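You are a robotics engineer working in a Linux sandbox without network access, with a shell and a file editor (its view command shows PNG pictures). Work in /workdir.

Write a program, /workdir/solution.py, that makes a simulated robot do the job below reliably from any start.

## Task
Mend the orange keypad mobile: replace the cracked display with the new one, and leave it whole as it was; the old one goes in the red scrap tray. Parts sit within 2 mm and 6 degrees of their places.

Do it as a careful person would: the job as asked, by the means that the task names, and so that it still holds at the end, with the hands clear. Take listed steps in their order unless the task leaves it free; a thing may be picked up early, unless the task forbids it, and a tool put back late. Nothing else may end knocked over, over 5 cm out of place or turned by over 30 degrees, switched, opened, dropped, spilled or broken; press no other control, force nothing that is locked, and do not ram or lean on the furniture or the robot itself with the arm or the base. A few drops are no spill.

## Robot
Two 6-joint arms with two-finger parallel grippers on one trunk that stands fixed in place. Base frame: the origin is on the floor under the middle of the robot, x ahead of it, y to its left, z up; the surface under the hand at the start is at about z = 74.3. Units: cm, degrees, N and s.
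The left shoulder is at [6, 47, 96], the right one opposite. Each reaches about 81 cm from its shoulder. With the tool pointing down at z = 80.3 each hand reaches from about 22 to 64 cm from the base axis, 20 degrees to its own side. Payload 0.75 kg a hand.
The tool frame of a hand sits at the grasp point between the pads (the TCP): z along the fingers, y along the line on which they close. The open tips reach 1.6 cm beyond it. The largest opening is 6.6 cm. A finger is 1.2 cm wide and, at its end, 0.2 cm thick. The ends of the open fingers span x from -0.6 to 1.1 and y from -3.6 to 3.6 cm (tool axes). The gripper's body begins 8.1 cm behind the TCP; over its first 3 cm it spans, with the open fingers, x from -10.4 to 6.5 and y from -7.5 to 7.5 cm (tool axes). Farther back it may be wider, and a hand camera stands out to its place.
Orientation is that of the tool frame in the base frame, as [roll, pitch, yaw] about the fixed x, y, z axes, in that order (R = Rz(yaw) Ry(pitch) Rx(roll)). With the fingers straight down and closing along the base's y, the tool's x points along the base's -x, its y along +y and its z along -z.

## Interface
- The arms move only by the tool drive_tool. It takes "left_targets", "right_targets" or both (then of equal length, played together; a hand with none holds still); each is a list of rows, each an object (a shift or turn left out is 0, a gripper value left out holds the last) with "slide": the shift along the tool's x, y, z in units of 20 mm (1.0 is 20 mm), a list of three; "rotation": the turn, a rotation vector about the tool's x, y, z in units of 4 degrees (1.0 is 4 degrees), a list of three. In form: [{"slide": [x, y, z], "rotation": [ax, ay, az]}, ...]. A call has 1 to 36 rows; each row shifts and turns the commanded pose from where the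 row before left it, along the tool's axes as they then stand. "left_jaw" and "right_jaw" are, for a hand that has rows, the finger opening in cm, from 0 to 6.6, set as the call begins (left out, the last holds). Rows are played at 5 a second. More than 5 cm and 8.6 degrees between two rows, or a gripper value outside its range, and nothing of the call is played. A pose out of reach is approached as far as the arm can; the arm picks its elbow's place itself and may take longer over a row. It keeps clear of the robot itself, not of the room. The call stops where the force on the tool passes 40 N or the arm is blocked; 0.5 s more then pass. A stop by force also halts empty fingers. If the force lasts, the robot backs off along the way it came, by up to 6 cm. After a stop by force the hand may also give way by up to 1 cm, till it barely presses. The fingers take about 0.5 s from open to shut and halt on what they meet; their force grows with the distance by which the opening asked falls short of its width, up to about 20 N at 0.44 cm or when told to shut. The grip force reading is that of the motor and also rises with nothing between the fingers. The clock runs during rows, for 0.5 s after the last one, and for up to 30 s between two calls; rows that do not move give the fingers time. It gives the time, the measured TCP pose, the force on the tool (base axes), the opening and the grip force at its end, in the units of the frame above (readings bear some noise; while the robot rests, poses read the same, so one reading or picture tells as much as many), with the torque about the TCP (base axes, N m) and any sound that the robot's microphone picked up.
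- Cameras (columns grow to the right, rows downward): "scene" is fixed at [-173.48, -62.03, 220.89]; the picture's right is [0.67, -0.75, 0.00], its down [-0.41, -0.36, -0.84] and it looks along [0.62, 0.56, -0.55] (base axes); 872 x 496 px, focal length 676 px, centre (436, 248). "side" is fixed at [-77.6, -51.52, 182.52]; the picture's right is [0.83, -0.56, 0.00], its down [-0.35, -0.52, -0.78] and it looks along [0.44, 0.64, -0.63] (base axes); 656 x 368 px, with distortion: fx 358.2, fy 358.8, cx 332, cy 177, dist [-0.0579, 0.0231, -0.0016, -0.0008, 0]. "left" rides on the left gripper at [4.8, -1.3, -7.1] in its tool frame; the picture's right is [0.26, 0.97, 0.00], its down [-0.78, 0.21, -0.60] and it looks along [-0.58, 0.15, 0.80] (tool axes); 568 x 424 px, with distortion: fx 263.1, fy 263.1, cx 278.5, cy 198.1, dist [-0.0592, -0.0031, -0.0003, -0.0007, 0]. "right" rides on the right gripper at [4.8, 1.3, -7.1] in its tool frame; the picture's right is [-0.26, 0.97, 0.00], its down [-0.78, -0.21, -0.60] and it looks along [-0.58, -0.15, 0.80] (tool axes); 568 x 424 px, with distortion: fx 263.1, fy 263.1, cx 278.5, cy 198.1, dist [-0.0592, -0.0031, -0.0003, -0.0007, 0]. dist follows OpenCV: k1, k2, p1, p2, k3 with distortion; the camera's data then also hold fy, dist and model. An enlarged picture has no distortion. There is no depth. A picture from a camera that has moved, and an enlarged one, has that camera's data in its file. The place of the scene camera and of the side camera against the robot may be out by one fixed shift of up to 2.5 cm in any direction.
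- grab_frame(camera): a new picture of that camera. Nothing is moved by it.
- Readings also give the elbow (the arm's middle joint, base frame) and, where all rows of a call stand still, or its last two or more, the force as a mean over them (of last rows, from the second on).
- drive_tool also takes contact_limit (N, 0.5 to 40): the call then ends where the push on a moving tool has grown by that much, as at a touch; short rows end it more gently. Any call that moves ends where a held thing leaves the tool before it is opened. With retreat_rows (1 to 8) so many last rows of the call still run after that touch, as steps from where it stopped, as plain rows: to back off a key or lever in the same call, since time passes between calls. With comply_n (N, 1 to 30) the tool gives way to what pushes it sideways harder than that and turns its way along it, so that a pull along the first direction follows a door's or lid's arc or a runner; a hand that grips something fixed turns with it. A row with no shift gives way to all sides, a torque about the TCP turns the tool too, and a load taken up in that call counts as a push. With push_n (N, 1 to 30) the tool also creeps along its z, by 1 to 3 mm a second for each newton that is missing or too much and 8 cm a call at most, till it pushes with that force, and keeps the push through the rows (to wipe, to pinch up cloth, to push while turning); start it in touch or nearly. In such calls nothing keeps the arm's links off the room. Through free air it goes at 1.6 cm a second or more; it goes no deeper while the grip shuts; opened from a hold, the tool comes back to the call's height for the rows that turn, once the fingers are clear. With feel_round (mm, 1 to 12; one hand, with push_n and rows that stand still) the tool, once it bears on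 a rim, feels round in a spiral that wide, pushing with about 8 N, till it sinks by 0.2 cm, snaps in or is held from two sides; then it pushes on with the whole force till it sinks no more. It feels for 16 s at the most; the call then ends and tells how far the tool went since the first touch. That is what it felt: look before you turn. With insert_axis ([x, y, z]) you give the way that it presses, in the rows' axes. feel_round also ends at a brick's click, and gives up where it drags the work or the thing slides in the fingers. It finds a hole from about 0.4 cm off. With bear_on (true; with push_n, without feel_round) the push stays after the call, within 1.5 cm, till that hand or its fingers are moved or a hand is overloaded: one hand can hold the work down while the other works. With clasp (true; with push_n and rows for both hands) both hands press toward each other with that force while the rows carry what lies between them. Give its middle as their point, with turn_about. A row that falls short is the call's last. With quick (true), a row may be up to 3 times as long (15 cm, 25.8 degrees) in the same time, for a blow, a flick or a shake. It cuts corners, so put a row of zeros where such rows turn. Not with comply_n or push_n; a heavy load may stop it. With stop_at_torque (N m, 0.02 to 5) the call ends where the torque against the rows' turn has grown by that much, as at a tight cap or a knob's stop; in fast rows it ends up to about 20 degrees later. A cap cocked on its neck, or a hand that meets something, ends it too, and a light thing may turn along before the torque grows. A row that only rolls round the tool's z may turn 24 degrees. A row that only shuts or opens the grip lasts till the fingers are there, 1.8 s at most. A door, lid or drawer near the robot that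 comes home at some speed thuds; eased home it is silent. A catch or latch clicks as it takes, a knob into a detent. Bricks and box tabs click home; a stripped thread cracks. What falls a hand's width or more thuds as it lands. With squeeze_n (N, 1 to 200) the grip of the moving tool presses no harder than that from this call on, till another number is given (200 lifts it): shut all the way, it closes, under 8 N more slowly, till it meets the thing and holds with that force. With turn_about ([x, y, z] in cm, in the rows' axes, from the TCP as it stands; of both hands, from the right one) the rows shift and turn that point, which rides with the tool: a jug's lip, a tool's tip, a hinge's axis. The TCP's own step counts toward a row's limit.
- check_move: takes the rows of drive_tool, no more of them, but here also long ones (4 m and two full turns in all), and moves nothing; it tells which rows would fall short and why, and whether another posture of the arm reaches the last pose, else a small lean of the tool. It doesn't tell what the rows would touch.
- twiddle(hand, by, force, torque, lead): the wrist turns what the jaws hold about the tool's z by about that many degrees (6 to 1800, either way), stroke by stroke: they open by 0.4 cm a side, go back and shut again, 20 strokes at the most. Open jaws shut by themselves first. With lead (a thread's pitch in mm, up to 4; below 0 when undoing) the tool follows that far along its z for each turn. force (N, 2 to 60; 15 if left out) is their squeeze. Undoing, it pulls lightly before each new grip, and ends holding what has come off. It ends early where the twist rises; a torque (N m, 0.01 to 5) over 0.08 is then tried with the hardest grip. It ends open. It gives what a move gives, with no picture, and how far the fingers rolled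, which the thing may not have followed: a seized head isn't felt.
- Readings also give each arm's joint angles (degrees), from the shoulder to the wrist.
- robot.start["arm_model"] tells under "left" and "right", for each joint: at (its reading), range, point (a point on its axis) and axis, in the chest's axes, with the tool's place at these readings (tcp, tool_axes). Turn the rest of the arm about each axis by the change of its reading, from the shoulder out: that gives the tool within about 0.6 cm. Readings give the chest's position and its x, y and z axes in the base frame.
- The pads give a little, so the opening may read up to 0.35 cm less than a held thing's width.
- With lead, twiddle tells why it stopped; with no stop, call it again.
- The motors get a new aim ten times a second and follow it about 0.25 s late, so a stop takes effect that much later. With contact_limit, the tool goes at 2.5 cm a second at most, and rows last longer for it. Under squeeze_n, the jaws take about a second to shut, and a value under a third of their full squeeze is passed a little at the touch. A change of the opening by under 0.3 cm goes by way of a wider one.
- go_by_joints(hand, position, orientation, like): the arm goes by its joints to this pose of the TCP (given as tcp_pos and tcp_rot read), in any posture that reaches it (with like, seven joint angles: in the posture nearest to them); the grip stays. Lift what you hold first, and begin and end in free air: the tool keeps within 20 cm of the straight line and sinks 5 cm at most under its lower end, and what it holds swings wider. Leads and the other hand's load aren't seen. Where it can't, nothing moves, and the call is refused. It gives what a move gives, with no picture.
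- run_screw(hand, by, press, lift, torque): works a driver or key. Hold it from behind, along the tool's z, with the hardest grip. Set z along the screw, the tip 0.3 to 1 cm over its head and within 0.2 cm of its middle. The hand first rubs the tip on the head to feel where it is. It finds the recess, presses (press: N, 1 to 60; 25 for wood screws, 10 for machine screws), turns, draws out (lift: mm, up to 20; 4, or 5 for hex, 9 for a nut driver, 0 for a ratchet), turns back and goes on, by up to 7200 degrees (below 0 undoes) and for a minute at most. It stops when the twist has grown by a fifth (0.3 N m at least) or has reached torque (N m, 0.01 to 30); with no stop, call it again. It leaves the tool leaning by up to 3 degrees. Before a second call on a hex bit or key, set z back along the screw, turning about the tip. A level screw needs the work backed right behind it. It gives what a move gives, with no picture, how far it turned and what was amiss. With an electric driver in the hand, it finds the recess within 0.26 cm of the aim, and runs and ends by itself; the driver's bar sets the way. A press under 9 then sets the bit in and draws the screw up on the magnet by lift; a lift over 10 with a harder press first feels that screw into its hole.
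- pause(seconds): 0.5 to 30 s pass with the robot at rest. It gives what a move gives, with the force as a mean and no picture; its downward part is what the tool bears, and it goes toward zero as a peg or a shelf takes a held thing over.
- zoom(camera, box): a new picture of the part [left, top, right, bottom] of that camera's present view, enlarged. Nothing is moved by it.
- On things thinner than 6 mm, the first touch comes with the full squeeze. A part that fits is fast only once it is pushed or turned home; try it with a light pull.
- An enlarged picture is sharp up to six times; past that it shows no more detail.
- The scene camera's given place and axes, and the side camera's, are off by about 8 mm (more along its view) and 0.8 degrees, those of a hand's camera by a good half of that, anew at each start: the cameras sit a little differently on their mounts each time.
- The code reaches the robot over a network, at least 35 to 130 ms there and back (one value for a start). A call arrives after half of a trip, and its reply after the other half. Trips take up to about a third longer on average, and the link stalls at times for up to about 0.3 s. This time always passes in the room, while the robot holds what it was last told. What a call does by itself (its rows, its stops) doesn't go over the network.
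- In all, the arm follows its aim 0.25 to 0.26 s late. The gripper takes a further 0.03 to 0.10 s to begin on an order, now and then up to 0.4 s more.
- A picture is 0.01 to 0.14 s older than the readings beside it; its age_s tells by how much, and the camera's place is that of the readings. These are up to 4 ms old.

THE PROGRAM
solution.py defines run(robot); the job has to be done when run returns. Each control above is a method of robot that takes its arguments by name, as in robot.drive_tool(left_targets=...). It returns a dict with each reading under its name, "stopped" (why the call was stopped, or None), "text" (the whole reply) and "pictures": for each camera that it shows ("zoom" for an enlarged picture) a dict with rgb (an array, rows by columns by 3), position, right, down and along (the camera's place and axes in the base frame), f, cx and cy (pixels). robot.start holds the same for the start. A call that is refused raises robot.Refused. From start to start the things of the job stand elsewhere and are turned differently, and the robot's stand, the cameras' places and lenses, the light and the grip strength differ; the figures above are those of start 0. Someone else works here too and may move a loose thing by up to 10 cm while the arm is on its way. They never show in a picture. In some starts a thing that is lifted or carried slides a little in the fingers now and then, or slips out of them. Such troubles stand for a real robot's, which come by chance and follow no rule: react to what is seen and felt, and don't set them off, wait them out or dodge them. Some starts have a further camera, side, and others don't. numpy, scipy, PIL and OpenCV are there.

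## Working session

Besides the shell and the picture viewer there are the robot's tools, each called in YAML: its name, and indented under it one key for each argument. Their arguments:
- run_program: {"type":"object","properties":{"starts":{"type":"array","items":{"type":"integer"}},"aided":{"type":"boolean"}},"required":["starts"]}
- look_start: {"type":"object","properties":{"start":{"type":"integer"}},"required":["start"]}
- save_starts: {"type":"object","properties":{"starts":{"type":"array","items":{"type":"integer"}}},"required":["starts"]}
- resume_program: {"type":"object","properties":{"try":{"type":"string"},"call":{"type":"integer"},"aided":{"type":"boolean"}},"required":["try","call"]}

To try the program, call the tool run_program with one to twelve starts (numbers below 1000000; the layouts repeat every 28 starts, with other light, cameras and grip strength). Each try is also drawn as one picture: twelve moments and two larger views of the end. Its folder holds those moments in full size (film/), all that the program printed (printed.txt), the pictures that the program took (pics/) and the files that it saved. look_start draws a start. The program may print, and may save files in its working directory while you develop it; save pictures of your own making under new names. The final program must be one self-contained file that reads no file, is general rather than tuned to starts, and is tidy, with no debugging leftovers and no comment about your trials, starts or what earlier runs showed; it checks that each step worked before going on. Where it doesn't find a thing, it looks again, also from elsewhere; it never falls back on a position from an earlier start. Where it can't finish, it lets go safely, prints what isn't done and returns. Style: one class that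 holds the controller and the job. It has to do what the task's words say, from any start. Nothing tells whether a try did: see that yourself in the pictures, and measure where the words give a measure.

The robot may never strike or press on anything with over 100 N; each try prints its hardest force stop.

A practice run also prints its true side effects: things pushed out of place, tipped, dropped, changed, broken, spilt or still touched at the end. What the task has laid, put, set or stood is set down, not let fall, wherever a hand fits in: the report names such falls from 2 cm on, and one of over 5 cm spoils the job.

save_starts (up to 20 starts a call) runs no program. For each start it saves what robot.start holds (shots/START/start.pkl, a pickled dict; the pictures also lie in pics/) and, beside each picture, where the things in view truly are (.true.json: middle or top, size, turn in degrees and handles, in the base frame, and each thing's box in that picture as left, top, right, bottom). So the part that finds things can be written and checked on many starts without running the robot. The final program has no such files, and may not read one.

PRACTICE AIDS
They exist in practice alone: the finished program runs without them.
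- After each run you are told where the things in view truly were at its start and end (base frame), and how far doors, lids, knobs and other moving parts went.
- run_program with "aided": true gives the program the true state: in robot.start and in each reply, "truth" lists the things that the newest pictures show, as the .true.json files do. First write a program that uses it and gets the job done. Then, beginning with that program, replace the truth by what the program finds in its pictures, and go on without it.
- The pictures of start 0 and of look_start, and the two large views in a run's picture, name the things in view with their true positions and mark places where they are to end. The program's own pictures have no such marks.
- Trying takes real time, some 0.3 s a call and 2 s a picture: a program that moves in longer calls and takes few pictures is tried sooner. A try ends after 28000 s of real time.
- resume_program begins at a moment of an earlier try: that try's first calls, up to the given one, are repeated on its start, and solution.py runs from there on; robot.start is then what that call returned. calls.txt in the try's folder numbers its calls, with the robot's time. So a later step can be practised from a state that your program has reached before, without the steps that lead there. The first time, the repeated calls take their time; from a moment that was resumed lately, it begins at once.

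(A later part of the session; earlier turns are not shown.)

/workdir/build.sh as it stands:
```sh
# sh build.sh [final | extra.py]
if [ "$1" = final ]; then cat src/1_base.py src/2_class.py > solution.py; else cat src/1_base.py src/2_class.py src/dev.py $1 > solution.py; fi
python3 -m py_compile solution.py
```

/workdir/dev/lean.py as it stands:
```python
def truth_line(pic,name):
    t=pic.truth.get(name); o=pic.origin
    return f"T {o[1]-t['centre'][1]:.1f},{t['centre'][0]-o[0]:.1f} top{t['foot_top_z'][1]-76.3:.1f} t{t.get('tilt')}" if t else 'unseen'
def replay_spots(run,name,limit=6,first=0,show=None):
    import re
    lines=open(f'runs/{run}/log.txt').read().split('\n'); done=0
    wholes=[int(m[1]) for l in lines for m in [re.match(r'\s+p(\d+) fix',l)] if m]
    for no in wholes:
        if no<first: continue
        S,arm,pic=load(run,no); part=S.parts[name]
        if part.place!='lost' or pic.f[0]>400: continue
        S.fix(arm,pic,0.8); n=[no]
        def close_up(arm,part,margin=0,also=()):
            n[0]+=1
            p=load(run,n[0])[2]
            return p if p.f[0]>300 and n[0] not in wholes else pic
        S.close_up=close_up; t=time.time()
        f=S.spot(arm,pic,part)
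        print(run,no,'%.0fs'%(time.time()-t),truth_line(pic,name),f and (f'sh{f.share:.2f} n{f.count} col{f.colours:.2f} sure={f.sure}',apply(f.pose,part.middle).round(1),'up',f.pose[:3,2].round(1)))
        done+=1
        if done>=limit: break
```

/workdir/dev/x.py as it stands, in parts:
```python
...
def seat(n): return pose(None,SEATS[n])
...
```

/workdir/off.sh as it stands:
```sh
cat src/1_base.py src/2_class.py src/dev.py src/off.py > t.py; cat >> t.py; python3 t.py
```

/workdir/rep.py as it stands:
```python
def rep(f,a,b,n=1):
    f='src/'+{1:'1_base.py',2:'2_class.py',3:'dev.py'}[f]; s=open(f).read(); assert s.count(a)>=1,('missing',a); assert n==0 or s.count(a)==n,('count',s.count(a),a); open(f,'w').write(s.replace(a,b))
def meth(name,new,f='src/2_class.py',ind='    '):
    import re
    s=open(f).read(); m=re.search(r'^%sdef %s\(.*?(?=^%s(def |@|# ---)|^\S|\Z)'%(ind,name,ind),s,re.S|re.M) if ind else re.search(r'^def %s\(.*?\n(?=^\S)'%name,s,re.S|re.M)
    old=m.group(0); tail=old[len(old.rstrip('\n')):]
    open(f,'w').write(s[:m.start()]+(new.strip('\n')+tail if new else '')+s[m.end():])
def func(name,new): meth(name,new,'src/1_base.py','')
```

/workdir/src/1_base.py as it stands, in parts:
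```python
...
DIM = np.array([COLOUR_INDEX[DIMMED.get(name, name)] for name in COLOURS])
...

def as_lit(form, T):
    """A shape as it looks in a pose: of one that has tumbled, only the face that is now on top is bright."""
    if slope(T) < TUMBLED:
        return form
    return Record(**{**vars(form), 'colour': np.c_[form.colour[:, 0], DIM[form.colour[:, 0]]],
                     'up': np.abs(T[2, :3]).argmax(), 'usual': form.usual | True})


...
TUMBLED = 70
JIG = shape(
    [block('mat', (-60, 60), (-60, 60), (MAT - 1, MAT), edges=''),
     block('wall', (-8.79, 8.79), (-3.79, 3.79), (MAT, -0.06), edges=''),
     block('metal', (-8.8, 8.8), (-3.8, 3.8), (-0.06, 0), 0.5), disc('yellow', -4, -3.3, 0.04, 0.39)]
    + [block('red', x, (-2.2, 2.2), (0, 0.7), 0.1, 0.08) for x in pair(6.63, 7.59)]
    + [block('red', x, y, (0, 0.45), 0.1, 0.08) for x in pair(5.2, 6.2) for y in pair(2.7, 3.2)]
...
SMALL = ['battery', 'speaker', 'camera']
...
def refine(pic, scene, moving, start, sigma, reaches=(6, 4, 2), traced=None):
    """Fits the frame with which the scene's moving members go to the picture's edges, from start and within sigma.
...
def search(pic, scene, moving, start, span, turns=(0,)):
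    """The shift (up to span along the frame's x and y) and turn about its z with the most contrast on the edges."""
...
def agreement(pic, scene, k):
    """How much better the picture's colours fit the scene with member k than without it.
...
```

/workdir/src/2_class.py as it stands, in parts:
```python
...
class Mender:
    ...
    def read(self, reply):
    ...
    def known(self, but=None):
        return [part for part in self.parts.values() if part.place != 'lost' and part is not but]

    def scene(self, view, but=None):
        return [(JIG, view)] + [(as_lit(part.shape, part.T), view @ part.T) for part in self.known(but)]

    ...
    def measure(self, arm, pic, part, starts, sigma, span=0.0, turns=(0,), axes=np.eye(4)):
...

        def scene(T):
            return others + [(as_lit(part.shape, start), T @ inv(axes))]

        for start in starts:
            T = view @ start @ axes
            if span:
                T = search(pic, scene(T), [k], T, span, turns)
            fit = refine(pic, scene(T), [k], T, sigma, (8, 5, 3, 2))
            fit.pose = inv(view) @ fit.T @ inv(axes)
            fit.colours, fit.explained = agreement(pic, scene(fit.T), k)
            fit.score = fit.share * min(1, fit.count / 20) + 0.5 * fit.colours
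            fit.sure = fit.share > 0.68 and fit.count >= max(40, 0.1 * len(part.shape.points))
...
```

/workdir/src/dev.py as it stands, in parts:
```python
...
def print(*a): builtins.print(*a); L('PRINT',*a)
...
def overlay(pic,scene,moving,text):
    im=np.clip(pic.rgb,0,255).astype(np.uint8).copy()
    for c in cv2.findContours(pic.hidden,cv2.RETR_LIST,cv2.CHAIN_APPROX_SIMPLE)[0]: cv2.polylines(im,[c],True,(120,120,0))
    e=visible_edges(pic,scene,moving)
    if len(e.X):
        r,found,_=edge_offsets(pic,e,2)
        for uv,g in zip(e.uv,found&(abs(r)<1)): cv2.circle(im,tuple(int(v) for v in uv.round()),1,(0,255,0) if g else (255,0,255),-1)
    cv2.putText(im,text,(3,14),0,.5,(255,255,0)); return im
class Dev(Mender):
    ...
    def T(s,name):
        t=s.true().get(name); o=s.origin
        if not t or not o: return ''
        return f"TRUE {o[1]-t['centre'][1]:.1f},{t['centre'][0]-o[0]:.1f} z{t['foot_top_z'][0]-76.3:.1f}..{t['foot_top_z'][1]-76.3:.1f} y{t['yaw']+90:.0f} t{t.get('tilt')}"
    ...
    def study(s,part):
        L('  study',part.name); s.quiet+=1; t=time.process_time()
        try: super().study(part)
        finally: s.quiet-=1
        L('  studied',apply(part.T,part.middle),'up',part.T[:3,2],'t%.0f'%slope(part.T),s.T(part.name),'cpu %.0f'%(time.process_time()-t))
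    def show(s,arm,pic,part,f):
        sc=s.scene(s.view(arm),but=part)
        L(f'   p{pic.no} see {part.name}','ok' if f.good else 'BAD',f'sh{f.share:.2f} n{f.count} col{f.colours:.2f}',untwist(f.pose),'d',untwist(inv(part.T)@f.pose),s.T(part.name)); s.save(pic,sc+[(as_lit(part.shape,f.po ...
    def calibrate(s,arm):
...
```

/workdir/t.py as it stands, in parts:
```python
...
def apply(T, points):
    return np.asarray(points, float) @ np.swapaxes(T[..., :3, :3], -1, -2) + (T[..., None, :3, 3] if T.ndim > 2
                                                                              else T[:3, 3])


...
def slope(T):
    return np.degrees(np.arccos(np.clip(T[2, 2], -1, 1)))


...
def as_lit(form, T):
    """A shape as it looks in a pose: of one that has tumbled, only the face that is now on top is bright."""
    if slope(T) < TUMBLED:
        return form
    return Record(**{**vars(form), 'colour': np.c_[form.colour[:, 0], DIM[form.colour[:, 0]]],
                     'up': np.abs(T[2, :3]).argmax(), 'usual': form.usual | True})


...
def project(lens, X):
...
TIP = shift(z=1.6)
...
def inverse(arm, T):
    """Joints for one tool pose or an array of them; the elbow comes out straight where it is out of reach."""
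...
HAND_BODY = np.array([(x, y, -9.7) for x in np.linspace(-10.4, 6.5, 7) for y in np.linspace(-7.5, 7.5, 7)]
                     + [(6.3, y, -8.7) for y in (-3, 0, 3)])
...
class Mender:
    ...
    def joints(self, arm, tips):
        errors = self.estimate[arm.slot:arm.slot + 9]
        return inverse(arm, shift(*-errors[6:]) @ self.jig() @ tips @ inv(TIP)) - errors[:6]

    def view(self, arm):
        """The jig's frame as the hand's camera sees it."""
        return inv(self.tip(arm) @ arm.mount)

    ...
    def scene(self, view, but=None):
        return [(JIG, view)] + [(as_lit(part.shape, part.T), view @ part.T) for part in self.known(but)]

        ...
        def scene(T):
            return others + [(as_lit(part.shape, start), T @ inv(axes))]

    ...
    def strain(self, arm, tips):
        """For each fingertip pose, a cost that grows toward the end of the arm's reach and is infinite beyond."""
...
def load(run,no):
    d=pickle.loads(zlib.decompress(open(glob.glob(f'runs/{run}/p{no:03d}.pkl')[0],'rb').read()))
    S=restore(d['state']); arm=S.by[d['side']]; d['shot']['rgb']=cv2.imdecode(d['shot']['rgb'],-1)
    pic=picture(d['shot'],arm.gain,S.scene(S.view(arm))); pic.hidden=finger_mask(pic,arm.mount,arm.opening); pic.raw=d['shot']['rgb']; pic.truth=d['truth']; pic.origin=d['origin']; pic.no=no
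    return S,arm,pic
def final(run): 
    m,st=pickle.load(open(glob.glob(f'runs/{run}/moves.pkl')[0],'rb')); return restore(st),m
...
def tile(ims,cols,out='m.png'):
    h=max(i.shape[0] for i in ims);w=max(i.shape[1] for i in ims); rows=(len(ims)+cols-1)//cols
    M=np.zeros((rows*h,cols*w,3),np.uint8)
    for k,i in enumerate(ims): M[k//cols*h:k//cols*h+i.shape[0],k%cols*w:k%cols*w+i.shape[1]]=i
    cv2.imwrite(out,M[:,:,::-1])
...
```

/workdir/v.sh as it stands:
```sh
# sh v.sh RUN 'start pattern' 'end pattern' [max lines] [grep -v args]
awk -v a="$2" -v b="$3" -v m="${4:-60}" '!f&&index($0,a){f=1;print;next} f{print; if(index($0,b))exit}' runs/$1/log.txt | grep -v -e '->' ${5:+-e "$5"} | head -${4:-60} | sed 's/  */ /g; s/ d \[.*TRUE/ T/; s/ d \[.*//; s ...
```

```bash
cd /workdir && sh v.sh 040_start46 'LANDED camera' 'PRINT Trying again: the right' 30; sh v.sh 040_start46 't=946.8' 'PRINT' 30; cat src/off.py
```

```text
 LANDED camera TRUE 6.7,-7.8 z-2.0..-1.1 y0 t0
PRINT Trying again: the camera module was dropped.
 aim .8 s [.04 . .16 .09 -.1 -.07]
 p24 fix l ok 605/668 jump [.08 -.03 -.03 -.05 -.01 -.11] tip [8.92 -2.66 7.95]
 p25 see camera ok sh0.84 n81 col0.58 [6.66 -7.79 -2. -.02 -.03 8.94] T 6.7,-7.8 z-2.0..-1.1 y0 t0
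 study camera
 p26 fix l ok 253/303 jump [.02 -.04 -.05 -.16 -.15 -.07] tip [9.4 -6.99 6.43]
 p27 see camera ok sh0.86 n85 col0.68 [6.68 -7.8 -1.99 -.01 -. .31] T 6.7,-7.8 z-2.0..-1.1 y0 t0
 p28 fix l ok 366/391 jump [-.47 .19 -.09 -.04 -.41 -.13] tip [3.36 -4.7 5.7 ]
 p29 see camera BAD sh0.27 n24 col0.22 [6.57 -7.3 -1.5 87.97 16.23 2.3 ] T 6.7,-7.8 z-2.0..-1.1 y0 t0
 p30 fix l ok 480/536 jump [-.06 -.16 .04 -.07 -.23 .3 ] tip [2.64 -8.87 5.99]
 p31 see camera ok sh0.98 n97 col0.53 [6.73 -7.76 -2. -.01 -.08 1.17] T 6.7,-7.8 z-2.0..-1.1 y0 t0
 p32 fix l ok 438/448 jump [.11 -.22 .05 .13 .01 -.14] tip [5.55 -11.91 6. ]
 p33 see camera ok sh0.98 n97 col0.56 [6.7 -7.7 -2.01 -.07 .01 1.22] T 6.7,-7.8 z-2.0..-1.1 y0 t0
 studied [6.83 -7.97 -1.51] up [.03 .03 -1. ] t178 TRUE 6.7,-7.8 z-2.0..-1.1 y0 t0 cpu 5
== pick camera from loose t=138.4 right at [-.02 . .55] dir -90 lean 42 cost 20.8
 p34 fix r ok 78/158 jump [-.18 -.29 -.21 -.62 .16 .06] tip [6.69 -8.13 1.14]
 p35 see camera ok sh0.83 n83 col0.70 [6.7 -7.89 -1.06 126.82 -125.64 -4.24] T 6.7,-7.8 z-2.0..-1.1 y0 t0
 settle 9 [-.07 .16 .18 -.39 .5 -.76]
 ! 160.8 stopped in row 2 (right hand): the force on the tool passed its limit at 40 N (the readings are from after the 
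 aim .9 s [-. -.01 -. . . -. ]
PRINT Trying again: the right arm was stopped.
== pick battery from loose t=946.8 right at [.01 1. .57] dir 90 lean 72 cost 16.0
 p165 fix r ok 308/524 jump [.08 -.28 -.17 -.21 .24 .1 ] tip [-1.01 -7.41 2.86]
 p166 see battery BAD sh0.61 n62 col0.02 [-.14 -5.42 -.32 153.88 1.55 .06] T -.5,-5.8 z-2.0..0.6 y0 t156
 p165 see battery BAD sh0.49 n60 col0.09 [2.07 -5. -.37 156.65 -.54 .6 ] T -.5,-5.8 z-2.0..0.6 y0 t156
PRINT Trying again: the battery is not where it was.
import zlib,glob,sys
def L(*a): builtins.print(*a)
print=builtins.print
def restore(st,start=0):
    d=pickle.load(open(f'shots/{start}/start.pkl','rb'))
    S=Mender(Record(start=d,Refused=ValueError)); S.estimate=st['estimate']; S.covariance=st['covariance']
    for a,b in zip(S.arms,st['arms']): a.__dict__.update(b); a.held=a.held and S.parts[a.held]
    by={a.side:a for a in S.arms}; S.active=by.get(st['active']); S.by=by
    for n,p in st['parts'].items():
        S.parts[n].__dict__.update(p)
        if 'grip' in p: S.parts[n].grip=Record(**{**p['grip'],'arm':by[p['grip']['arm']]})
    S.clutter=st['clutter'].astype('f4'); S.ribs=st.get('ribs',st['clutter']*np.nan).astype('f4'); S.mat_seen=st['mat_seen']; S.off_mat=st.get('off_mat',S.off_mat); S.clicks=st['clicks']
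    return S
def load(run,no):
    d=pickle.loads(zlib.decompress(open(glob.glob(f'runs/{run}/p{no:03d}.pkl')[0],'rb').read()))
    S=restore(d['state']); arm=S.by[d['side']]; d['shot']['rgb']=cv2.imdecode(d['shot']['rgb'],-1)
    pic=picture(d['shot'],arm.gain,S.scene(S.view(arm))); pic.hidden=finger_mask(pic,arm.mount,arm.opening); pic.raw=d['shot']['rgb']; pic.truth=d['truth']; pic.origin=d['origin']; pic.no=no
    return S,arm,pic
def final(run): 
    m,st=pickle.load(open(glob.glob(f'runs/{run}/moves.pkl')[0],'rb')); return restore(st),m
def rect(pic,T,z,xr,yr,s=80,step=1):
    xs=np.arange(xr[0],xr[1],1/s); ys=np.arange(yr[1],yr[0],-1/s)
    im=np.clip(sample(pic.rgb,project(pic,apply(T,np.stack([*np.meshgrid(xs,ys),np.full((len(ys),len(xs)),z)],-1)))),0,255).astype('u1')
    for x in np.arange(np.ceil(xr[0]),xr[1],step):
        u=int(round((x-xr[0])*s)); im[::6,min(u,im.shape[1]-1)]=(255,0,0); cv2.putText(im,f'{x:g}',(u+2,11),0,.4,(255,255,0))
    for y in np.arange(np.ceil(yr[0]+1e-6),yr[1],step):
        v=int(round((yr[1]-y)*s)); im[min(v,len(im)-1),::6]=(255,0,0); cv2.putText(im,f'{y:g}',(2,v-2),0,.4,(255,255,0))
    return im
def tile(ims,cols,out='m.png'):
    h=max(i.shape[0] for i in ims);w=max(i.shape[1] for i in ims); rows=(len(ims)+cols-1)//cols
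    M=np.zeros((rows*h,cols*w,3),np.uint8)
    for k,i in enumerate(ims): M[k//cols*h:k//cols*h+i.shape[0],k%cols*w:k%cols*w+i.shape[1]]=i
    cv2.imwrite(out,M[:,:,::-1])
def mapimg(S,extra=(),s=2,text=''):
    H=S.heights(extra=extra,surroundings=False); im=np.zeros(H.shape+(3,),'u1'); c=np.fmax(S.clutter,S.ribs)
    im[np.isnan(c)]=(40,40,40); im[c<.3]=(60,110,170); im[c>=.3]=(150,60,60); im[S.off_mat>0]//=2
    m=H>MAT+.05; im[m]=np.clip(120+(H[m,None]+2)*30,0,255)
    im=cv2.resize(im[::-1],None,fx=s,fy=s,interpolation=0); cv2.putText(im,text,(3,14),0,.5,(255,255,0)); return im
def residuals(pic,S,arm,part,T):
    """mean outward residual (cm) of each solid's edges, by side, with xy/yaw refitted at the known height"""
    view=S.view(arm); others=S.scene(view,but=part); k=len(others)
    f=refine(pic,others+[(part.shape,view@T)],[k],view@T,(.2,.2,.001,.01,.01,2),(6,4,2)); sc=others+[(part.shape,f.T)]
    e=visible_edges(pic,sc,[k]); r,found,_=edge_offsets(pic,e,5); P=apply(inv(f.T),e.X); sh=part.shape
    i=norm(P[:,None]-sh.points[None],axis=2).argmin(1); out=np.cross(sh.directions[i],[0,0,1.])
    px=((project(pic,e.X+1e-3*out@f.T[:3,:3].T)-e.uv)*e.normal).sum(1)*1e3; d=r/px; res={}
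    for o in np.unique(sh.owners[i]):
        for name,v in (('+x',(1,0,0)),('-x',(-1,0,0)),('+y',(0,1,0)),('-y',(0,-1,0))):
            m=(sh.owners[i]==o)&(out@np.array(v)>.7)&found
            if m.sum()>1: res[f'{o}{name}']=round(float(np.median(d[m])),3)
    return res,overlay(pic,sc,[k],str(pic.no))
```

```bash
cd /workdir && cat > dev/st.py <<'E'
def replay_study(run,name,first,n=4,show=True):
    """pictures first, first+1 = overview, close-up, ..."""
    S,arm,pic=load(run,first); part=S.parts[name]; no=[first-2]; cur={}
    def look_at(*a,**k):
        no[0]+=2
        if no[0]>=first+2*n: return None
        S2,arm2,pic2=load(run,no[0]+1); S.estimate=S2.estimate; cur['pic']=pic2; cur.setdefault('all',[]).append((S2,arm2,pic2)); return arm2
    S.look_at=look_at; S.overview=lambda arm:None; S.close_up=lambda *a,**k:cur['pic']
    t=time.time(); S.study(part)
    print(run,first,'%.0fs'%(time.time()-t),apply(part.T,part.middle),'up',part.T[:3,2],'t%.0f'%slope(part.T),truth_line(cur['pic'],name))
    ims=[]
    for S2,arm2,pic2 in cur['all']:
        sc=S2.scene(S2.view(arm2),but=S2.parts[name]); uv=project(pic2,apply(S2.view(arm2)@part.T,part.middle)).astype(int); r=130 if name!='battery' else 200
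        for im in (np.clip(pic2.rgb,0,255).astype('u1'),):
            im=cv2.copyMakeBorder(im,r,r,r,r,0)[uv[1]:uv[1]+2*r,uv[0]:uv[0]+2*r]; ims.append(cv2.resize(im,(260,260)))
    return S,ims
E
(cat dev/lean.py dev/st.py; cat <<'E'
S,a=replay_study('040_start46','camera',26)
tile(a,4)
E
) | sh off.sh; grep -n -e 'study ' -A1 runs/040_start4[67]/log.txt | grep fix | awk '{print $1,$2}' | tr '\n' ' '
```

```text
040_start46 26 3s [ 6.83 -7.97 -1.51] up [ 0.03  0.03 -1.  ] t178 T 6.7,-7.8 top-1.1 t0
runs/040_start46/log.txt-46- p26 runs/040_start46/log.txt-79- p43 runs/040_start46/log.txt-110- p60 runs/040_start46/log.txt-135- p75 runs/040_start46/log.txt-161- p90 runs/040_start46/log.txt-187- p107 runs/040_start46/log.txt-554- p157 runs/040_start46/log.txt-574- p171 runs/040_start46/log.txt-592- p183 runs/040_start46/log.txt-610- p195 runs/040_start46/log.txt-630- p209 runs/040_start46/log.txt-667- p229 runs/040_start46/log.txt-702- p247 runs/040_start46/log.txt-727- p262 runs/040_start47/log.txt-153- p60 runs/040_start47/log.txt-188- p85 runs/040_start47/log.txt-276- p122 runs/040_start47/log.txt-301- p137 runs/040_start47/log.txt-460- p180 runs/040_start47/log.txt-493- p203 
```

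View /workdir/m.png

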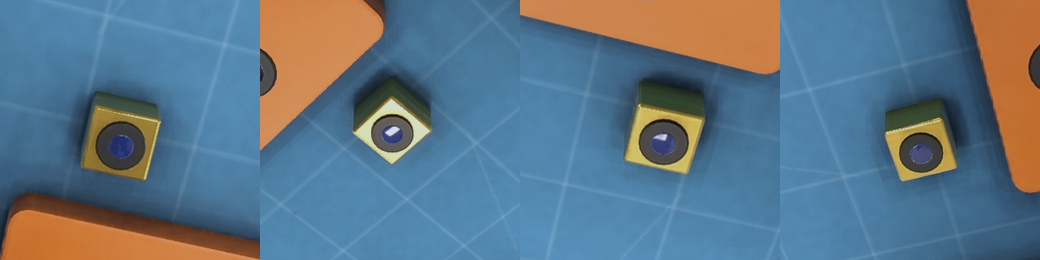

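```bash
cd /workdir && (cat dev/lean.py dev/st.py; cat <<'E'
ims=[cv2.imread(f'runs/040_start46/{n}.jpg')[:,:,::-1] for n in ('v165fix','v166battery')]
S,arm,pic=load('040_start46',166); part=S.parts['battery']; sc=S.scene(S.view(arm),but=part)
ims.append(overlay(pic,sc+[(as_lit(part.shape,part.T),S.view(arm)@part.T)],[0,len(sc)],'prior'))
ims.append(cv2.imread(f'runs/040_start46/v035camera.jpg')[:,:,::-1])
tile(ims,2)
E
) | sh off.sh
```

```text
(no output)
```

View /workdir/m.png

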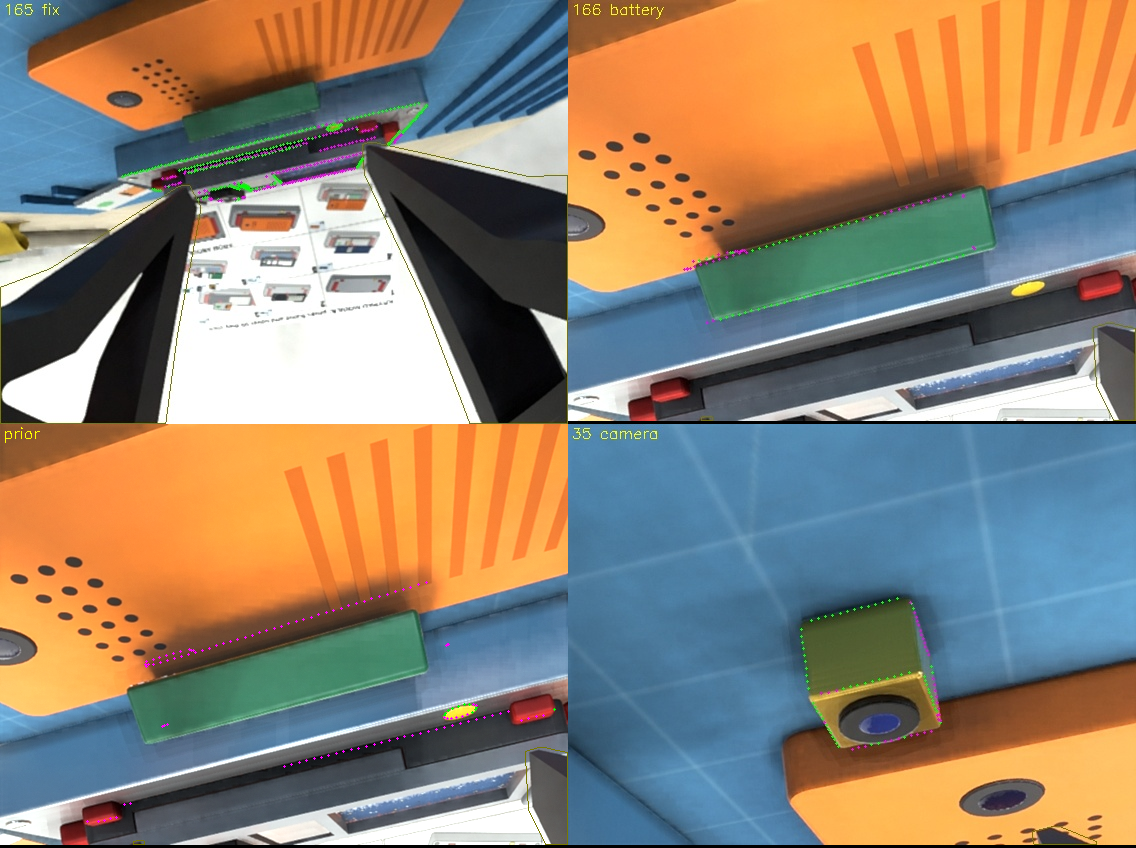

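```bash
cd /workdir && cp src/1_base.py src/1_base.bak9 && cp src/2_class.py src/2_class.bak9 && python3 - <<'E'
from rep import *
func('as_lit','''def as_lit(form, T):
    """A shape with all its edges, of which only the face that the pose turns up is bright."""
    return Record(**{**vars(form), 'colour': np.c_[form.colour[:, 0], DIM[form.colour[:, 0]]],
                     'up': np.abs(T[2, :3]).argmax(), 'usual': form.usual | True})
''')
rep(2,"return [(JIG, view)] + [(as_lit(part.shape, part.T), view @ part.T) for part in self.known(but)]","return [(JIG, view)] + [(part.shape, view @ part.T) for part in self.known(but)]")
rep(2,"""        def scene(T):
            return others + [(as_lit(part.shape, start), T @ inv(axes))]

        for start in starts:
            T = view @ start @ axes
            if span:
                T = search(pic, scene(T), [k], T, span, turns)
            fit = refine(pic, scene(T), [k], T, sigma, (8, 5, 3, 2))
            fit.pose = inv(view) @ fit.T @ inv(axes)
            fit.colours, fit.explained = agreement(pic, scene(fit.T), k)
""","""        def scene(form, T):
            return others + [(form, T @ inv(axes))]

        for start in starts:
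            forms = [part.shape] + [as_lit(part.shape, start)] * (part.name in SMALL)
            form, T = forms[-1 if slope(start) > TUMBLED else 0], view @ start @ axes
            if span:
                T = search(pic, scene(form, T), [k], T, span, turns)
            fit = refine(pic, scene(form, T), [k], T, sigma, (8, 5, 3, 2))
            fit.pose = inv(view) @ fit.T @ inv(axes)
            fit.colours, fit.explained = max(agreement(pic, scene(form, fit.T), k) for form in forms)
""")
rep(3,"sc+[(as_lit(part.shape,f.pose),s.view(arm)@f.pose)]","sc+[(as_lit(part.shape,f.pose) if slope(f.pose)>TUMBLED else part.shape,s.view(arm)@f.pose)]")
E
sh build.sh; cat > dev/studies.py <<'E'
import re
def studies(pattern):
    for d in sorted(glob.glob('runs/'+pattern)):
        L_=open(d+'/log.txt').read().split('\n')
        for i,l in enumerate(L_):
            if l.startswith('  study '):
                j=next(j for j in range(i,len(L_)) if 'studied' in L_[j] or 'PRINT' in L_[j]); ps=[int(m[1]) for x in L_[i:j] for m in [re.match(r'\s+p(\d+) fix',x)] if m]
                if ps: yield d[5:],l.split()[1],ps[0],len(ps)
E
(cat dev/lean.py dev/st.py dev/studies.py; cat <<'E'
ims=[]
for a in studies('040*'):
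    if a[2] in (183,195,209): continue
    S,i=replay_study(*a); ims+=[cv2.resize(x,(150,150)) for x in (i+i)[:4]]
tile(ims,8)
E
) | sh off.sh
```

```text
040_start46 26 4s [ 6.7  -7.7  -1.53] up [-0.    0.01  1.  ] t1 T 6.7,-7.8 top-1.1 t0
040_start46 43 7s [ 9.26 -7.55 -1.53] up [ 0.02  1.   -0.  ] t90 T 9.8,-7.3 top-0.8 t90
040_start46 60 9s [ 7.64 -7.24 -1.55] up [ 0.03  0.01 -1.  ] t178 T 7.6,-7.0 top-1.1 t180
040_start46 75 8s [  6.98 -18.03  -1.54] up [ 0.02 -1.    0.02] t89 T 7.0,-18.2 top-0.8 t90
040_start46 90 5s [  5.61 -13.2   -1.5 ] up [-0.03 -0.    1.  ] t2 T 5.4,-13.5 top-1.1 t0
040_start46 107 9s [  8.68 -12.05  -1.41] up [ 0.99 -0.01  0.1 ] t84 T 8.5,-11.9 top-0.8 t90
040_start46 157 24s [-0.88 -6.03 -0.85] up [ 0.02 -0.4  -0.91] t156 T -0.5,-5.8 top0.6 t156
040_start46 171 24s [-0.8  -5.99 -0.73] up [ 0.03 -0.4  -0.91] t156 T -0.5,-5.8 top0.6 t156
040_start46 229 11s [ 5.31 -5.59 -0.92] up [ 0.13  0.03 -0.99] t173 T 5.4,-5.3 top-0.3 t143
040_start46 247 9s [ 5.6  -5.42 -1.59] up [-0.   -0.05 -1.  ] t177 T 5.6,-5.5 top-1.0 t180
040_start46 262 9s [  8.58 -12.29  -1.3 ] up [ 1.    0.01 -0.01] t90 T 8.4,-11.9 top-0.5 t90
040_start47 60 19s [-4.38 -6.87 -0.67] up [ 0.01 -0.   -1.  ] t179 T -4.4,-7.0 top-0.1 t180
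040_start47 85 21s [  8.25 -18.32  -0.51] up [ 0.01 -1.    0.01] t90 T 7.8,-18.6 top2.0 t90
040_start47 122 2s [ 6.31 -6.62 -1.56] up [0.01 0.   1.  ] t1 T 6.3,-6.7 top-1.1 t0
040_start47 137 8s [ 7.87 -9.51 -1.52] up [ 0.01 -1.    0.09] t85 T 8.5,-8.8 top-0.8 t90
040_start47 180 27s [-4.14 -7.38 -0.61] up [ 0.01 -0.   -1.  ] t179 T -4.2,-7.6 top-0.1 t180
040_start47 203 22s [  7.21 -18.09  -0.23] up [ 0.   -1.   -0.01] t91 T 7.7,-18.4 top2.0 t90
```

View /workdir/m.png

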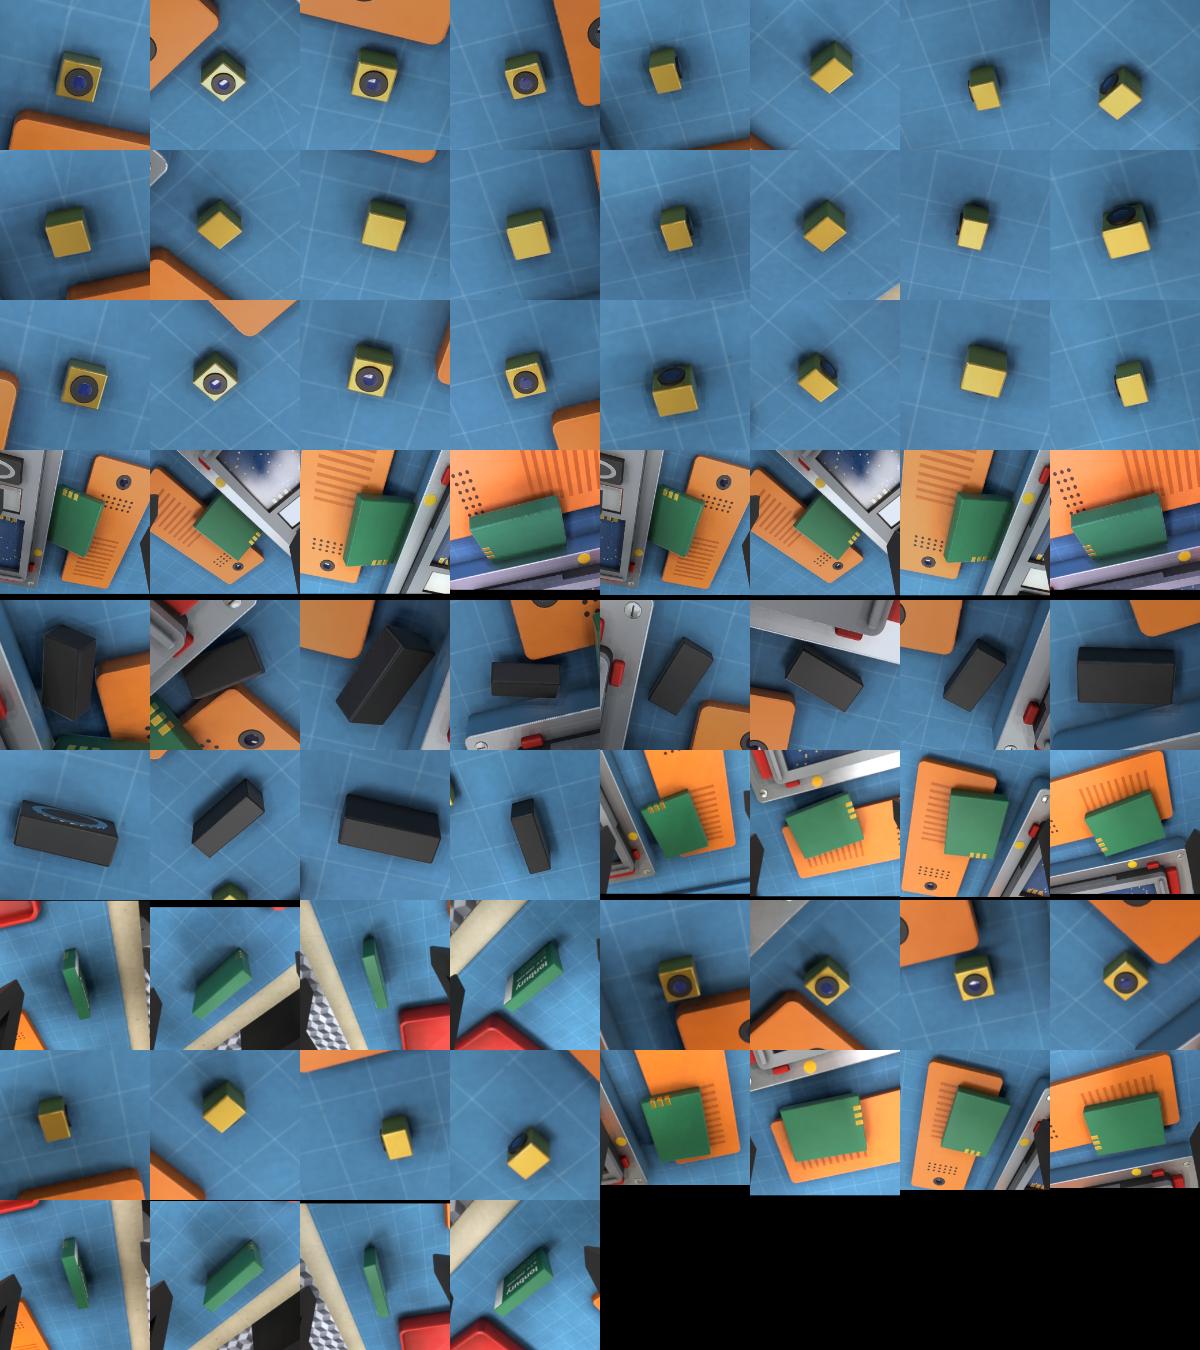

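```bash
cd /workdir && sh v.sh 040_start46 't=591.9' 'PRINT' 36; awk '/t=591.9/{f=1} f' runs/040_start46/log.txt | grep -e '->' -e settle | sed -n 1,40p | sed 's/  */ /g' | cut -c1-120
```

```text
== pick speaker from loose t=591.9 left at [. . .71] dir 180 lean 20 cost 8.3
 p125 fix l ok 91/107 jump [.43 .26 -.06 .2 -.18 -.02] tip [7.82 -6.28 1.97]
 p126 see speaker ok sh0.99 n128 col0.78 [7.59 -6.61 -2.03 .06 -.08 10.3 ] T 7.6,-6.6 z-2.0..-1.0 y191 t0
 settle 8 [-.3 -.24 -.01 -1.29 .81 -.08]
 settle 6 [-.19 -.17 -.11 -1.42 .49 -.26]
 shut w 2.91 tip [7.28 -6.75 -1.43]
 p127 see speaker ok sh1.00 n116 col0.79 [7.55 -6.55 -1.28 .28 -1.15 9.38] T 7.6,-6.5 z-1.2..-0.1 y189 t0
 held w 2.91 grasp off [.28 -.01 .13 1.15 -2.22 -.82] clicks 1
 insert 619.9
 carry to [3.38 . 1. . . . ]
 p128 fix l ok 192/241 jump [.03 -.11 .09 -.07 .36 -.01] tip [3.02 .12 3.18]
 p128 see speaker ok sh1.00 n115 col0.66 [3.29 .1 2.6 -.82 -.26 -.13] T 3.3,0.1 z2.6..3.7 y180 t2
 settle 5 [-1.02 -.28 -.08 -2.25 3.17 .41]
 p129 fix l ok 171/214 jump [-.01 -. -.01 .03 .12 -.02] tip [2.1 -.26 2.08]
 p129 see speaker ok sh1.00 n113 col0.54 [2.34 -.3 1.5 -2.29 2.66 .28] T 2.4,-0.2 z1.4..2.7 y180 t6
 settle 8 [-.56 -.49 .01 -2.08 2.69 -.43]
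 p130 fix l ok 185/218 jump [. -.01 -.01 -.03 .1 -. ] tip [2.52 -.48 2.05]
 p130 see speaker ok sh0.97 n112 col0.61 [2.77 -.52 1.48 -2.28 2.39 -.35] T 2.8,-0.5 z1.4..2.6 y180 t6
 settle 11 [-.63 -.62 .08 -2.96 2.98 -.46]
 p131 fix l ok 179/207 jump [. .01 -.02 -. .07 . ] tip [2.44 -.71 2.08]
 p131 see speaker ok sh0.99 n113 col0.60 [2.69 -.76 1.51 -3.11 2.82 -.59] T 2.7,-0.7 z1.4..2.7 y179 t7
 settle 9 [-.66 -.29 .08 -1.84 2.32 . ]
 p132 fix l ok 191/219 jump [.01 .01 .03 .04 -.01 -.02] tip [2.43 -.27 2.06]
 p132 see speaker ok sh0.98 n112 col0.59 [2.68 -.31 1.49 -2.13 2.54 -.03] T 2.7,-0.3 z1.4..2.6 y180 t6
 settle 11 [-.3 -.21 .03 -1.54 1.86 -.22]
 p133 fix l ok 188/219 jump [-.01 -.02 -.02 -.06 .04 -. ] tip [2.68 -.24 2.03]
 p133 see speaker ok sh0.98 n112 col0.64 [2.95 -.27 1.47 -1.82 2.02 -.1 ] T 3.0,-0.2 z1.3..2.6 y180 t6
 settle 10 [-.25 -.25 .02 -1.71 2.03 -.35]
 p134 fix l ok 187/214 jump [-.01 -.01 .04 -.02 .04 -.01] tip [2.86 -.33 2.03]
 p134 see speaker ok sh0.98 n113 col0.67 [3.13 -.36 1.47 -2.05 2.12 -.34] T 3.2,-0.3 z1.3..2.6 y180 t6
 settle 7 [-.4 -.36 .06 -2.25 1.62 -.43]
 p135 fix l ok 188/216 jump [.02 .01 . .01 . -.02] tip [2.72 -.31 2.04]
 p135 see speaker ok sh0.98 n113 col0.64 [2.99 -.35 1.48 -2.46 1.64 -.5 ] T 3.0,-0.3 z1.3..2.6 y179 t6
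 settle 6 [-.55 -.39 .05 -2.08 2.85 -.62]
 p136 fix l ok 190/218 jump [-.01 -. . . -. .01] tip [2.52 -.41 2.05]
 p136 see speaker ok sh0.98 n112 col0.61 [2.77 -.45 1.49 -2.1 2.87 -.63] T 2.8,-0.4 z1.3..2.6 y179 t6
 settle 8 [-0.3 -0.24 -0.01 -1.29 0.81 -0.08]
 settle 6 [-0.19 -0.17 -0.11 -1.42 0.49 -0.26]
 -> [ 3.98 -6.33 1.63 0.18 -0.42 9.65] did [ 0.18 -3.54 -1.5 1.46 5.55 -1.86] F -3.2
 -> [-0.14 0.21 1.5 -0.62 0.27 0.04] did [ 9.07 5.01 -9.66 -4.28 9.58 19.1 ] F 1.0
 -> [-0.28 0.32 1.51 0.04 0.64 0.46] did [-0.22 -0.04 0.05 1.56 -0.26 -1.31] F 0.4
 -> [ 0.44 0.37 2.23 0.16 -0.93 -0.31] did [-0.03 -0.04 -1.01 -1.32 0.1 1.19] F -0.4
 -> [-0.31 0.24 2.14 -0.73 1.04 0.3 ] did [ 0.1 0.07 -0.4 1.25 2.11 -1.44] F -0.3
 -> [-0.82 -0.11 1.3 -1.74 2.5 0.35] did [-0.01 0.7 0.05 0.46 0.94 -0.42] F 1.3
 -> [-1.06 -0.31 0.56 -2.25 3.17 0.41] did [-0.01 0.59 0.23 0.13 -0. -0.12] F 0.5
 settle 5 [-1.02 -0.28 -0.08 -2.25 3.17 0.41]
 -> [-1.06 -0.31 0.51 -2.26 3.17 0.41] did [ 0. 0.04 0.02 -0.01 -0.06 0.02] F 5.9
 -> [-1.05 -0.3 0.51 -2.35 3.17 0.39] did [ 0.03 0.1 -0.19 -0.07 0.17 0.03] F 7.7
 -> [-1.04 -0.3 0.51 -2.26 3.17 0.31] did [-0.03 -0.02 0.04 0.06 -0.07 0.05] F 8.6
 -> [-1.07 -0.28 0.61 -2.49 2.66 0.24] did [ 0.09 0.01 -0.24 -0.13 0.39 0.09] F -2.4
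 -> [-1.05 -0.27 0.65 -2.39 2.66 0.27] did [-0.03 -0.04 -0. 0.08 -0.04 -0.08] F -2.1
 -> [-1.02 -0.25 0.69 -2.38 2.66 0.28] did [-0.01 0.06 -0.19 0.02 0.13 -0.05] F -2.1
 -> [-0.99 -0.28 0.89 -2.38 2.57 0.18] did [-0.01 -0.22 0.06 -0.07 0.12 0.09] F -3.6
 -> [-0.77 -0.03 1.65 -1.67 1.9 0.27] did [ 0. -0.7 -0.05 0.02 -0.23 -0.04] F -2.3
 -> [ 0.23 0.11 1.55 0. -0.06 -0.27] did [-0.51 -0.01 0.6 -0.59 -3.05 0.91] F -2.1
 -> [0.05 0.37 1.91 0.29 0.75 0.08] did [-0.01 0.04 -0.98 1.09 1.15 -0.98] F -1.3
 -> [0.21 0.29 2.14 0.02 0.34 0.1 ] did [ 0.02 -0.09 -0.18 -0.51 0.2 0.11] F -0.2
 -> [ 0.13 0.12 2.17 -0.28 0.64 -0.17] did [-0.05 -0.03 -0.05 0.01 0.55 0.11] F 0.0
 -> [ 0.05 0.16 2.2 -0.38 0.84 -0.18] did [ 0.06 0.1 -0.29 0.11 0.41 -0.05] F 0.4
 -> [-0.33 -0.26 1.53 -1.48 2.02 -0.36] did [-0.04 0.57 -0. 0.13 1.03 -0.13] F 0.9
 -> [-0.48 -0.43 0.99 -1.98 2.5 -0.39] did [-0. 0.51 0. -0.01 0.18 -0.01] F 0.9
 -> [-0.59 -0.51 0.65 -2.08 2.69 -0.43] did [-0. 0.13 0.39 0.03 -0.3 0.09] F 1.6
 settle 8 [-0.56 -0.49 0.01 -2.08 2.69 -0.43]
 -> [-0.64 -0.52 0.49 -2.19 2.79 -0.46] did [ 0.04 0.17 -0.02 -0.02 0.01 0.07] F 3.9
 -> [-0.63 -0.5 0.48 -2.09 2.8 -0.64] did [-0.02 0.02 -0.03 0.05 -0.02 0.15] F 3.2
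 -> [-0.64 -0.51 0.48 -2.19 2.89 -0.45] did [-0.01 0.06 -0.13 0.05 0.16 -0.25] F 5.3
 -> [-0.62 -0.51 0.47 -2.19 2.79 -0.46] did [ 0.02 -0.01 0.06 -0.09 -0.11 0.08] F 7.4
 -> [-0.68 -0.58 0.54 -2.58 2.59 -0.41] did [ 0.04 0.04 -0.25 -0.03 0.56 -0.01] F -3.5
 -> [-0.68 -0.59 0.58 -2.58 2.59 -0.41] did [-0.01 -0.05 0.02 0. 0.03 -0.02] F -2.8
 -> [-0.62 -0.47 0.85 -2.47 2.48 -0.07] did [ 0.02 -0.12 -0.29 0.08 0.19 -0.39] F -3.1
 -> [-0.6 -0.47 0.95 -2.47 2.48 -0.06] did [-0.01 -0.05 -0.11 0.02 0.15 -0.06] F -3.3
 -> [-0.58 -0.45 0.99 -2.37 2.38 -0.04] did [-0.01 -0.1 0.13 -0.01 -0.17 0.01] F -2.1
 -> [-0.48 -0.36 1.39 -2.06 2.09 -0.06] did [-0. -0.38 -0.02 0.01 -0.02 0.02] F -2.0
 -> [ 0.24 0.09 1.31 -0.29 0.13 -0.2 ] did [-0.14 -0.15 0.81 -0.49 -3.22 0.85] F -1.1
 -> [-0.03 0.14 1.71 -0.49 1.13 0.13] did [-0.01 -0.07 -0.86 0.88 1.63 -0.97] F -0.3
 -> [ 0.18 0.14 1.9 -0.57 0.63 -0. ] did [ 0.02 0.01 -0.32 -0.47 0.06 0.28] F 0.0
```

```bash
cd /workdir && sh off.sh <<'E'
S,arm,pic=load('040_start46',129)
print(arm.q, 'lo',arm.lowest,'hi',arm.highest, 'aim',inverse(arm,arm.aim), arm.leads)
part=arm.held; home=part.seat@inv(arm.grasp); print(S.joints(arm,home), S.strain(arm,home[None]), S.strain(arm,(part.seat@part.grip.T)[None]))
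# how do the normal runs' final errors depend on the room to the limits?
rows=[]
for d in sorted(glob.glob('runs/03[458]*'))+sorted(glob.glob('runs/040*')):
    S,m=final(d[5:])
    for side,step,held,q0,qg,q,qa,e in m:
        a=S.by[side]
        if step==0.5: rows.append((qg[2],qg[4],np.minimum(qg-a.lowest,a.highest-qg).min(),np.minimum(qg-a.lowest,a.highest-qg).argmin(),norm(e[:2]),abs(e[2]),qg[1]))
R=np.array(rows)
for lo,hi in ((0,16),(16,20),(20,25),(25,30),(30,40),(40,60),(60,180)):
    m=(R[:,0]>=lo)&(R[:,0]<hi)
    if m.any(): print('elbow',lo,hi,m.sum(),np.percentile(R[m,4],[50,90]),np.percentile(R[m,5],[50,90]))
for lo,hi in ((-5,3),(3,4),(4,5),(5,6),(6,8),(8,12),(12,100)):
    m=(R[:,2]>=lo)&(R[:,2]<hi)
    if m.any(): print('room',lo,hi,m.sum(),np.percentile(R[m,4],[50,90]),np.bincount(R[m,3].astype(int),minlength=6))
E
```

```text
[ -44.29   64.62   44.25  -15.6    63.42 -131.66] lo [-175.    -92.79    9.   -175.     15.   -175.  ] hi [175.    81.21 166.81 175.   125.95 175.  ] aim [ -44.36   64.83   45.02  -16.28   62.05 -131.36] [[-0.23 -0.89 -0.54 -0.72 -0.83 -0.54]
 [ 0.19  0.68  0.45  0.39  0.19  0.39]]
[ -44.56   64.22   46.69  -17.1    57.76 -129.77] [0.] [0.]
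elbow 20 25 5 [0.14 0.29] [0.25 0.38]
elbow 25 30 54 [0.12 0.24] [0.24 0.5 ]
elbow 30 40 369 [0.14 0.26] [0.18 0.43]
elbow 40 60 698 [0.12 0.25] [0.13 0.35]
elbow 60 180 676 [0.12 0.24] [0.12 0.27]
room -5 3 1 [0.16 0.16] [0 1 0 0 0 0]
room 3 4 5 [0.25 0.4 ] [0 5 0 0 0 0]
room 4 5 3 [0.07 0.09] [0 1 0 0 2 0]
room 5 6 5 [0.16 0.23] [0 3 0 0 0 2]
room 6 8 42 [0.2  0.36] [ 0 39  0  0  1  2]
room 8 12 288 [0.14 0.26] [  0 252   0   0  32   4]
room 12 100 1458 [0.12 0.24] [   0 1121    0    0  333    4]
```

```bash
cd /workdir && sh off.sh <<'E'
S,arm,pic=load('040_start46',129)
for a in S.arms: print(a.side,a.q,a.reading[:3,3])
print(S.estimate)
print(apply(arm.reading@TIP,HAND_BODY)[[0,6,42,48]])
for no in (120,124,125,127,128,129,135,140,146):
    S,arm,pic=load('040_start46',no); print(no,S.by['left'].leads[0],S.by['left'].leads[1])
E
ls runs/040_start46/film runs/040_start46 | head -30; sed -n 1,3p runs/040_start46/calls.txt; awk '$0~/6[23][0-9]\./' runs/040_start46/calls.txt | head -12 | cut -c1-200
```

```text
left [ -44.29   64.62   44.25  -15.6    63.42 -131.66] [44.81  2.42 80.24]
right [ 26.83  -4.72 111.95  -3.16  70.99  72.99] [ 30.34 -35.85  97.66]
[ 44.36   4.18  76.33 -89.79  -0.77  -0.38   0.66   2.62   0.09  -0.38  -0.35  -0.24  -0.09  -0.58  -0.57   0.32   2.95   1.87  -1.88   0.29   0.33  -0.05]
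[[52.08 14.99 84.61]
 [37.15 14.26 85.82]
 [53.25 -1.25 89.16]
 [38.31 -1.98 90.37]]
120 [-0.23 -0.89 -0.54 -0.26 -0.61 -0.68] [0.19 1.   0.41 0.53 0.33 0.21]
124 [-0.23 -0.89 -0.54 -0.26 -0.61 -0.68] [0.19 1.   0.41 0.53 0.33 0.21]
125 [-0.23 -0.89 -0.54 -0.26 -0.61 -0.68] [0.19 1.   0.41 0.53 0.33 0.21]
127 [-0.23 -0.89 -0.54 -0.7  -0.83 -0.68] [0.19 0.93 0.45 0.53 0.33 0.43]
128 [-0.23 -0.89 -0.54 -0.7  -0.83 -0.68] [0.19 0.93 0.45 0.53 0.33 0.43]
129 [-0.23 -0.89 -0.54 -0.72 -0.83 -0.54] [0.19 0.68 0.45 0.39 0.19 0.39]
135 [-0.23 -0.89 -0.54 -0.77 -0.83  0.12] [ 0.19  0.45  0.45 -0.17 -0.17  0.49]
140 [-0.23 -0.89 -0.54 -0.77 -0.83  0.1 ] [ 0.19  0.45  0.45 -0.23 -0.17  0.59]
146 [-0.24 -0.89 -0.5  -0.77 -0.78  0.06] [ 0.18  0.58  0.51 -0.08 -0.03  0.55]
runs/040_start46:
calls.txt
film
film.png
log.txt
moves.pkl
p001.pkl
p002.pkl
p003.pkl
p004.pkl
p005.pkl
p006.pkl
p007.pkl
p008.pkl
p009.pkl
p010.pkl
p011.pkl
p012.pkl
p013.pkl
p014.pkl
p015.pkl
p016.pkl
p017.pkl
p018.pkl
p019.pkl
p020.pkl
p021.pkl
p022.pkl
p023.pkl
p024.pkl
1 0.8 s go_by_joints
2 3.5 s drive_tool
3 4.3 s go_by_joints
421 620.0 s zoom
422 622.1 s drive_tool
423 624.5 s drive_tool
424 624.6 s zoom
425 625.6 s drive_tool
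426 626.5 s drive_tool
427 627.5 s drive_tool
428 628.3 s drive_tool
429 629.1 s drive_tool
430 629.9 s drive_tool
431 630.8 s drive_tool
432 631.6 s drive_tool
```

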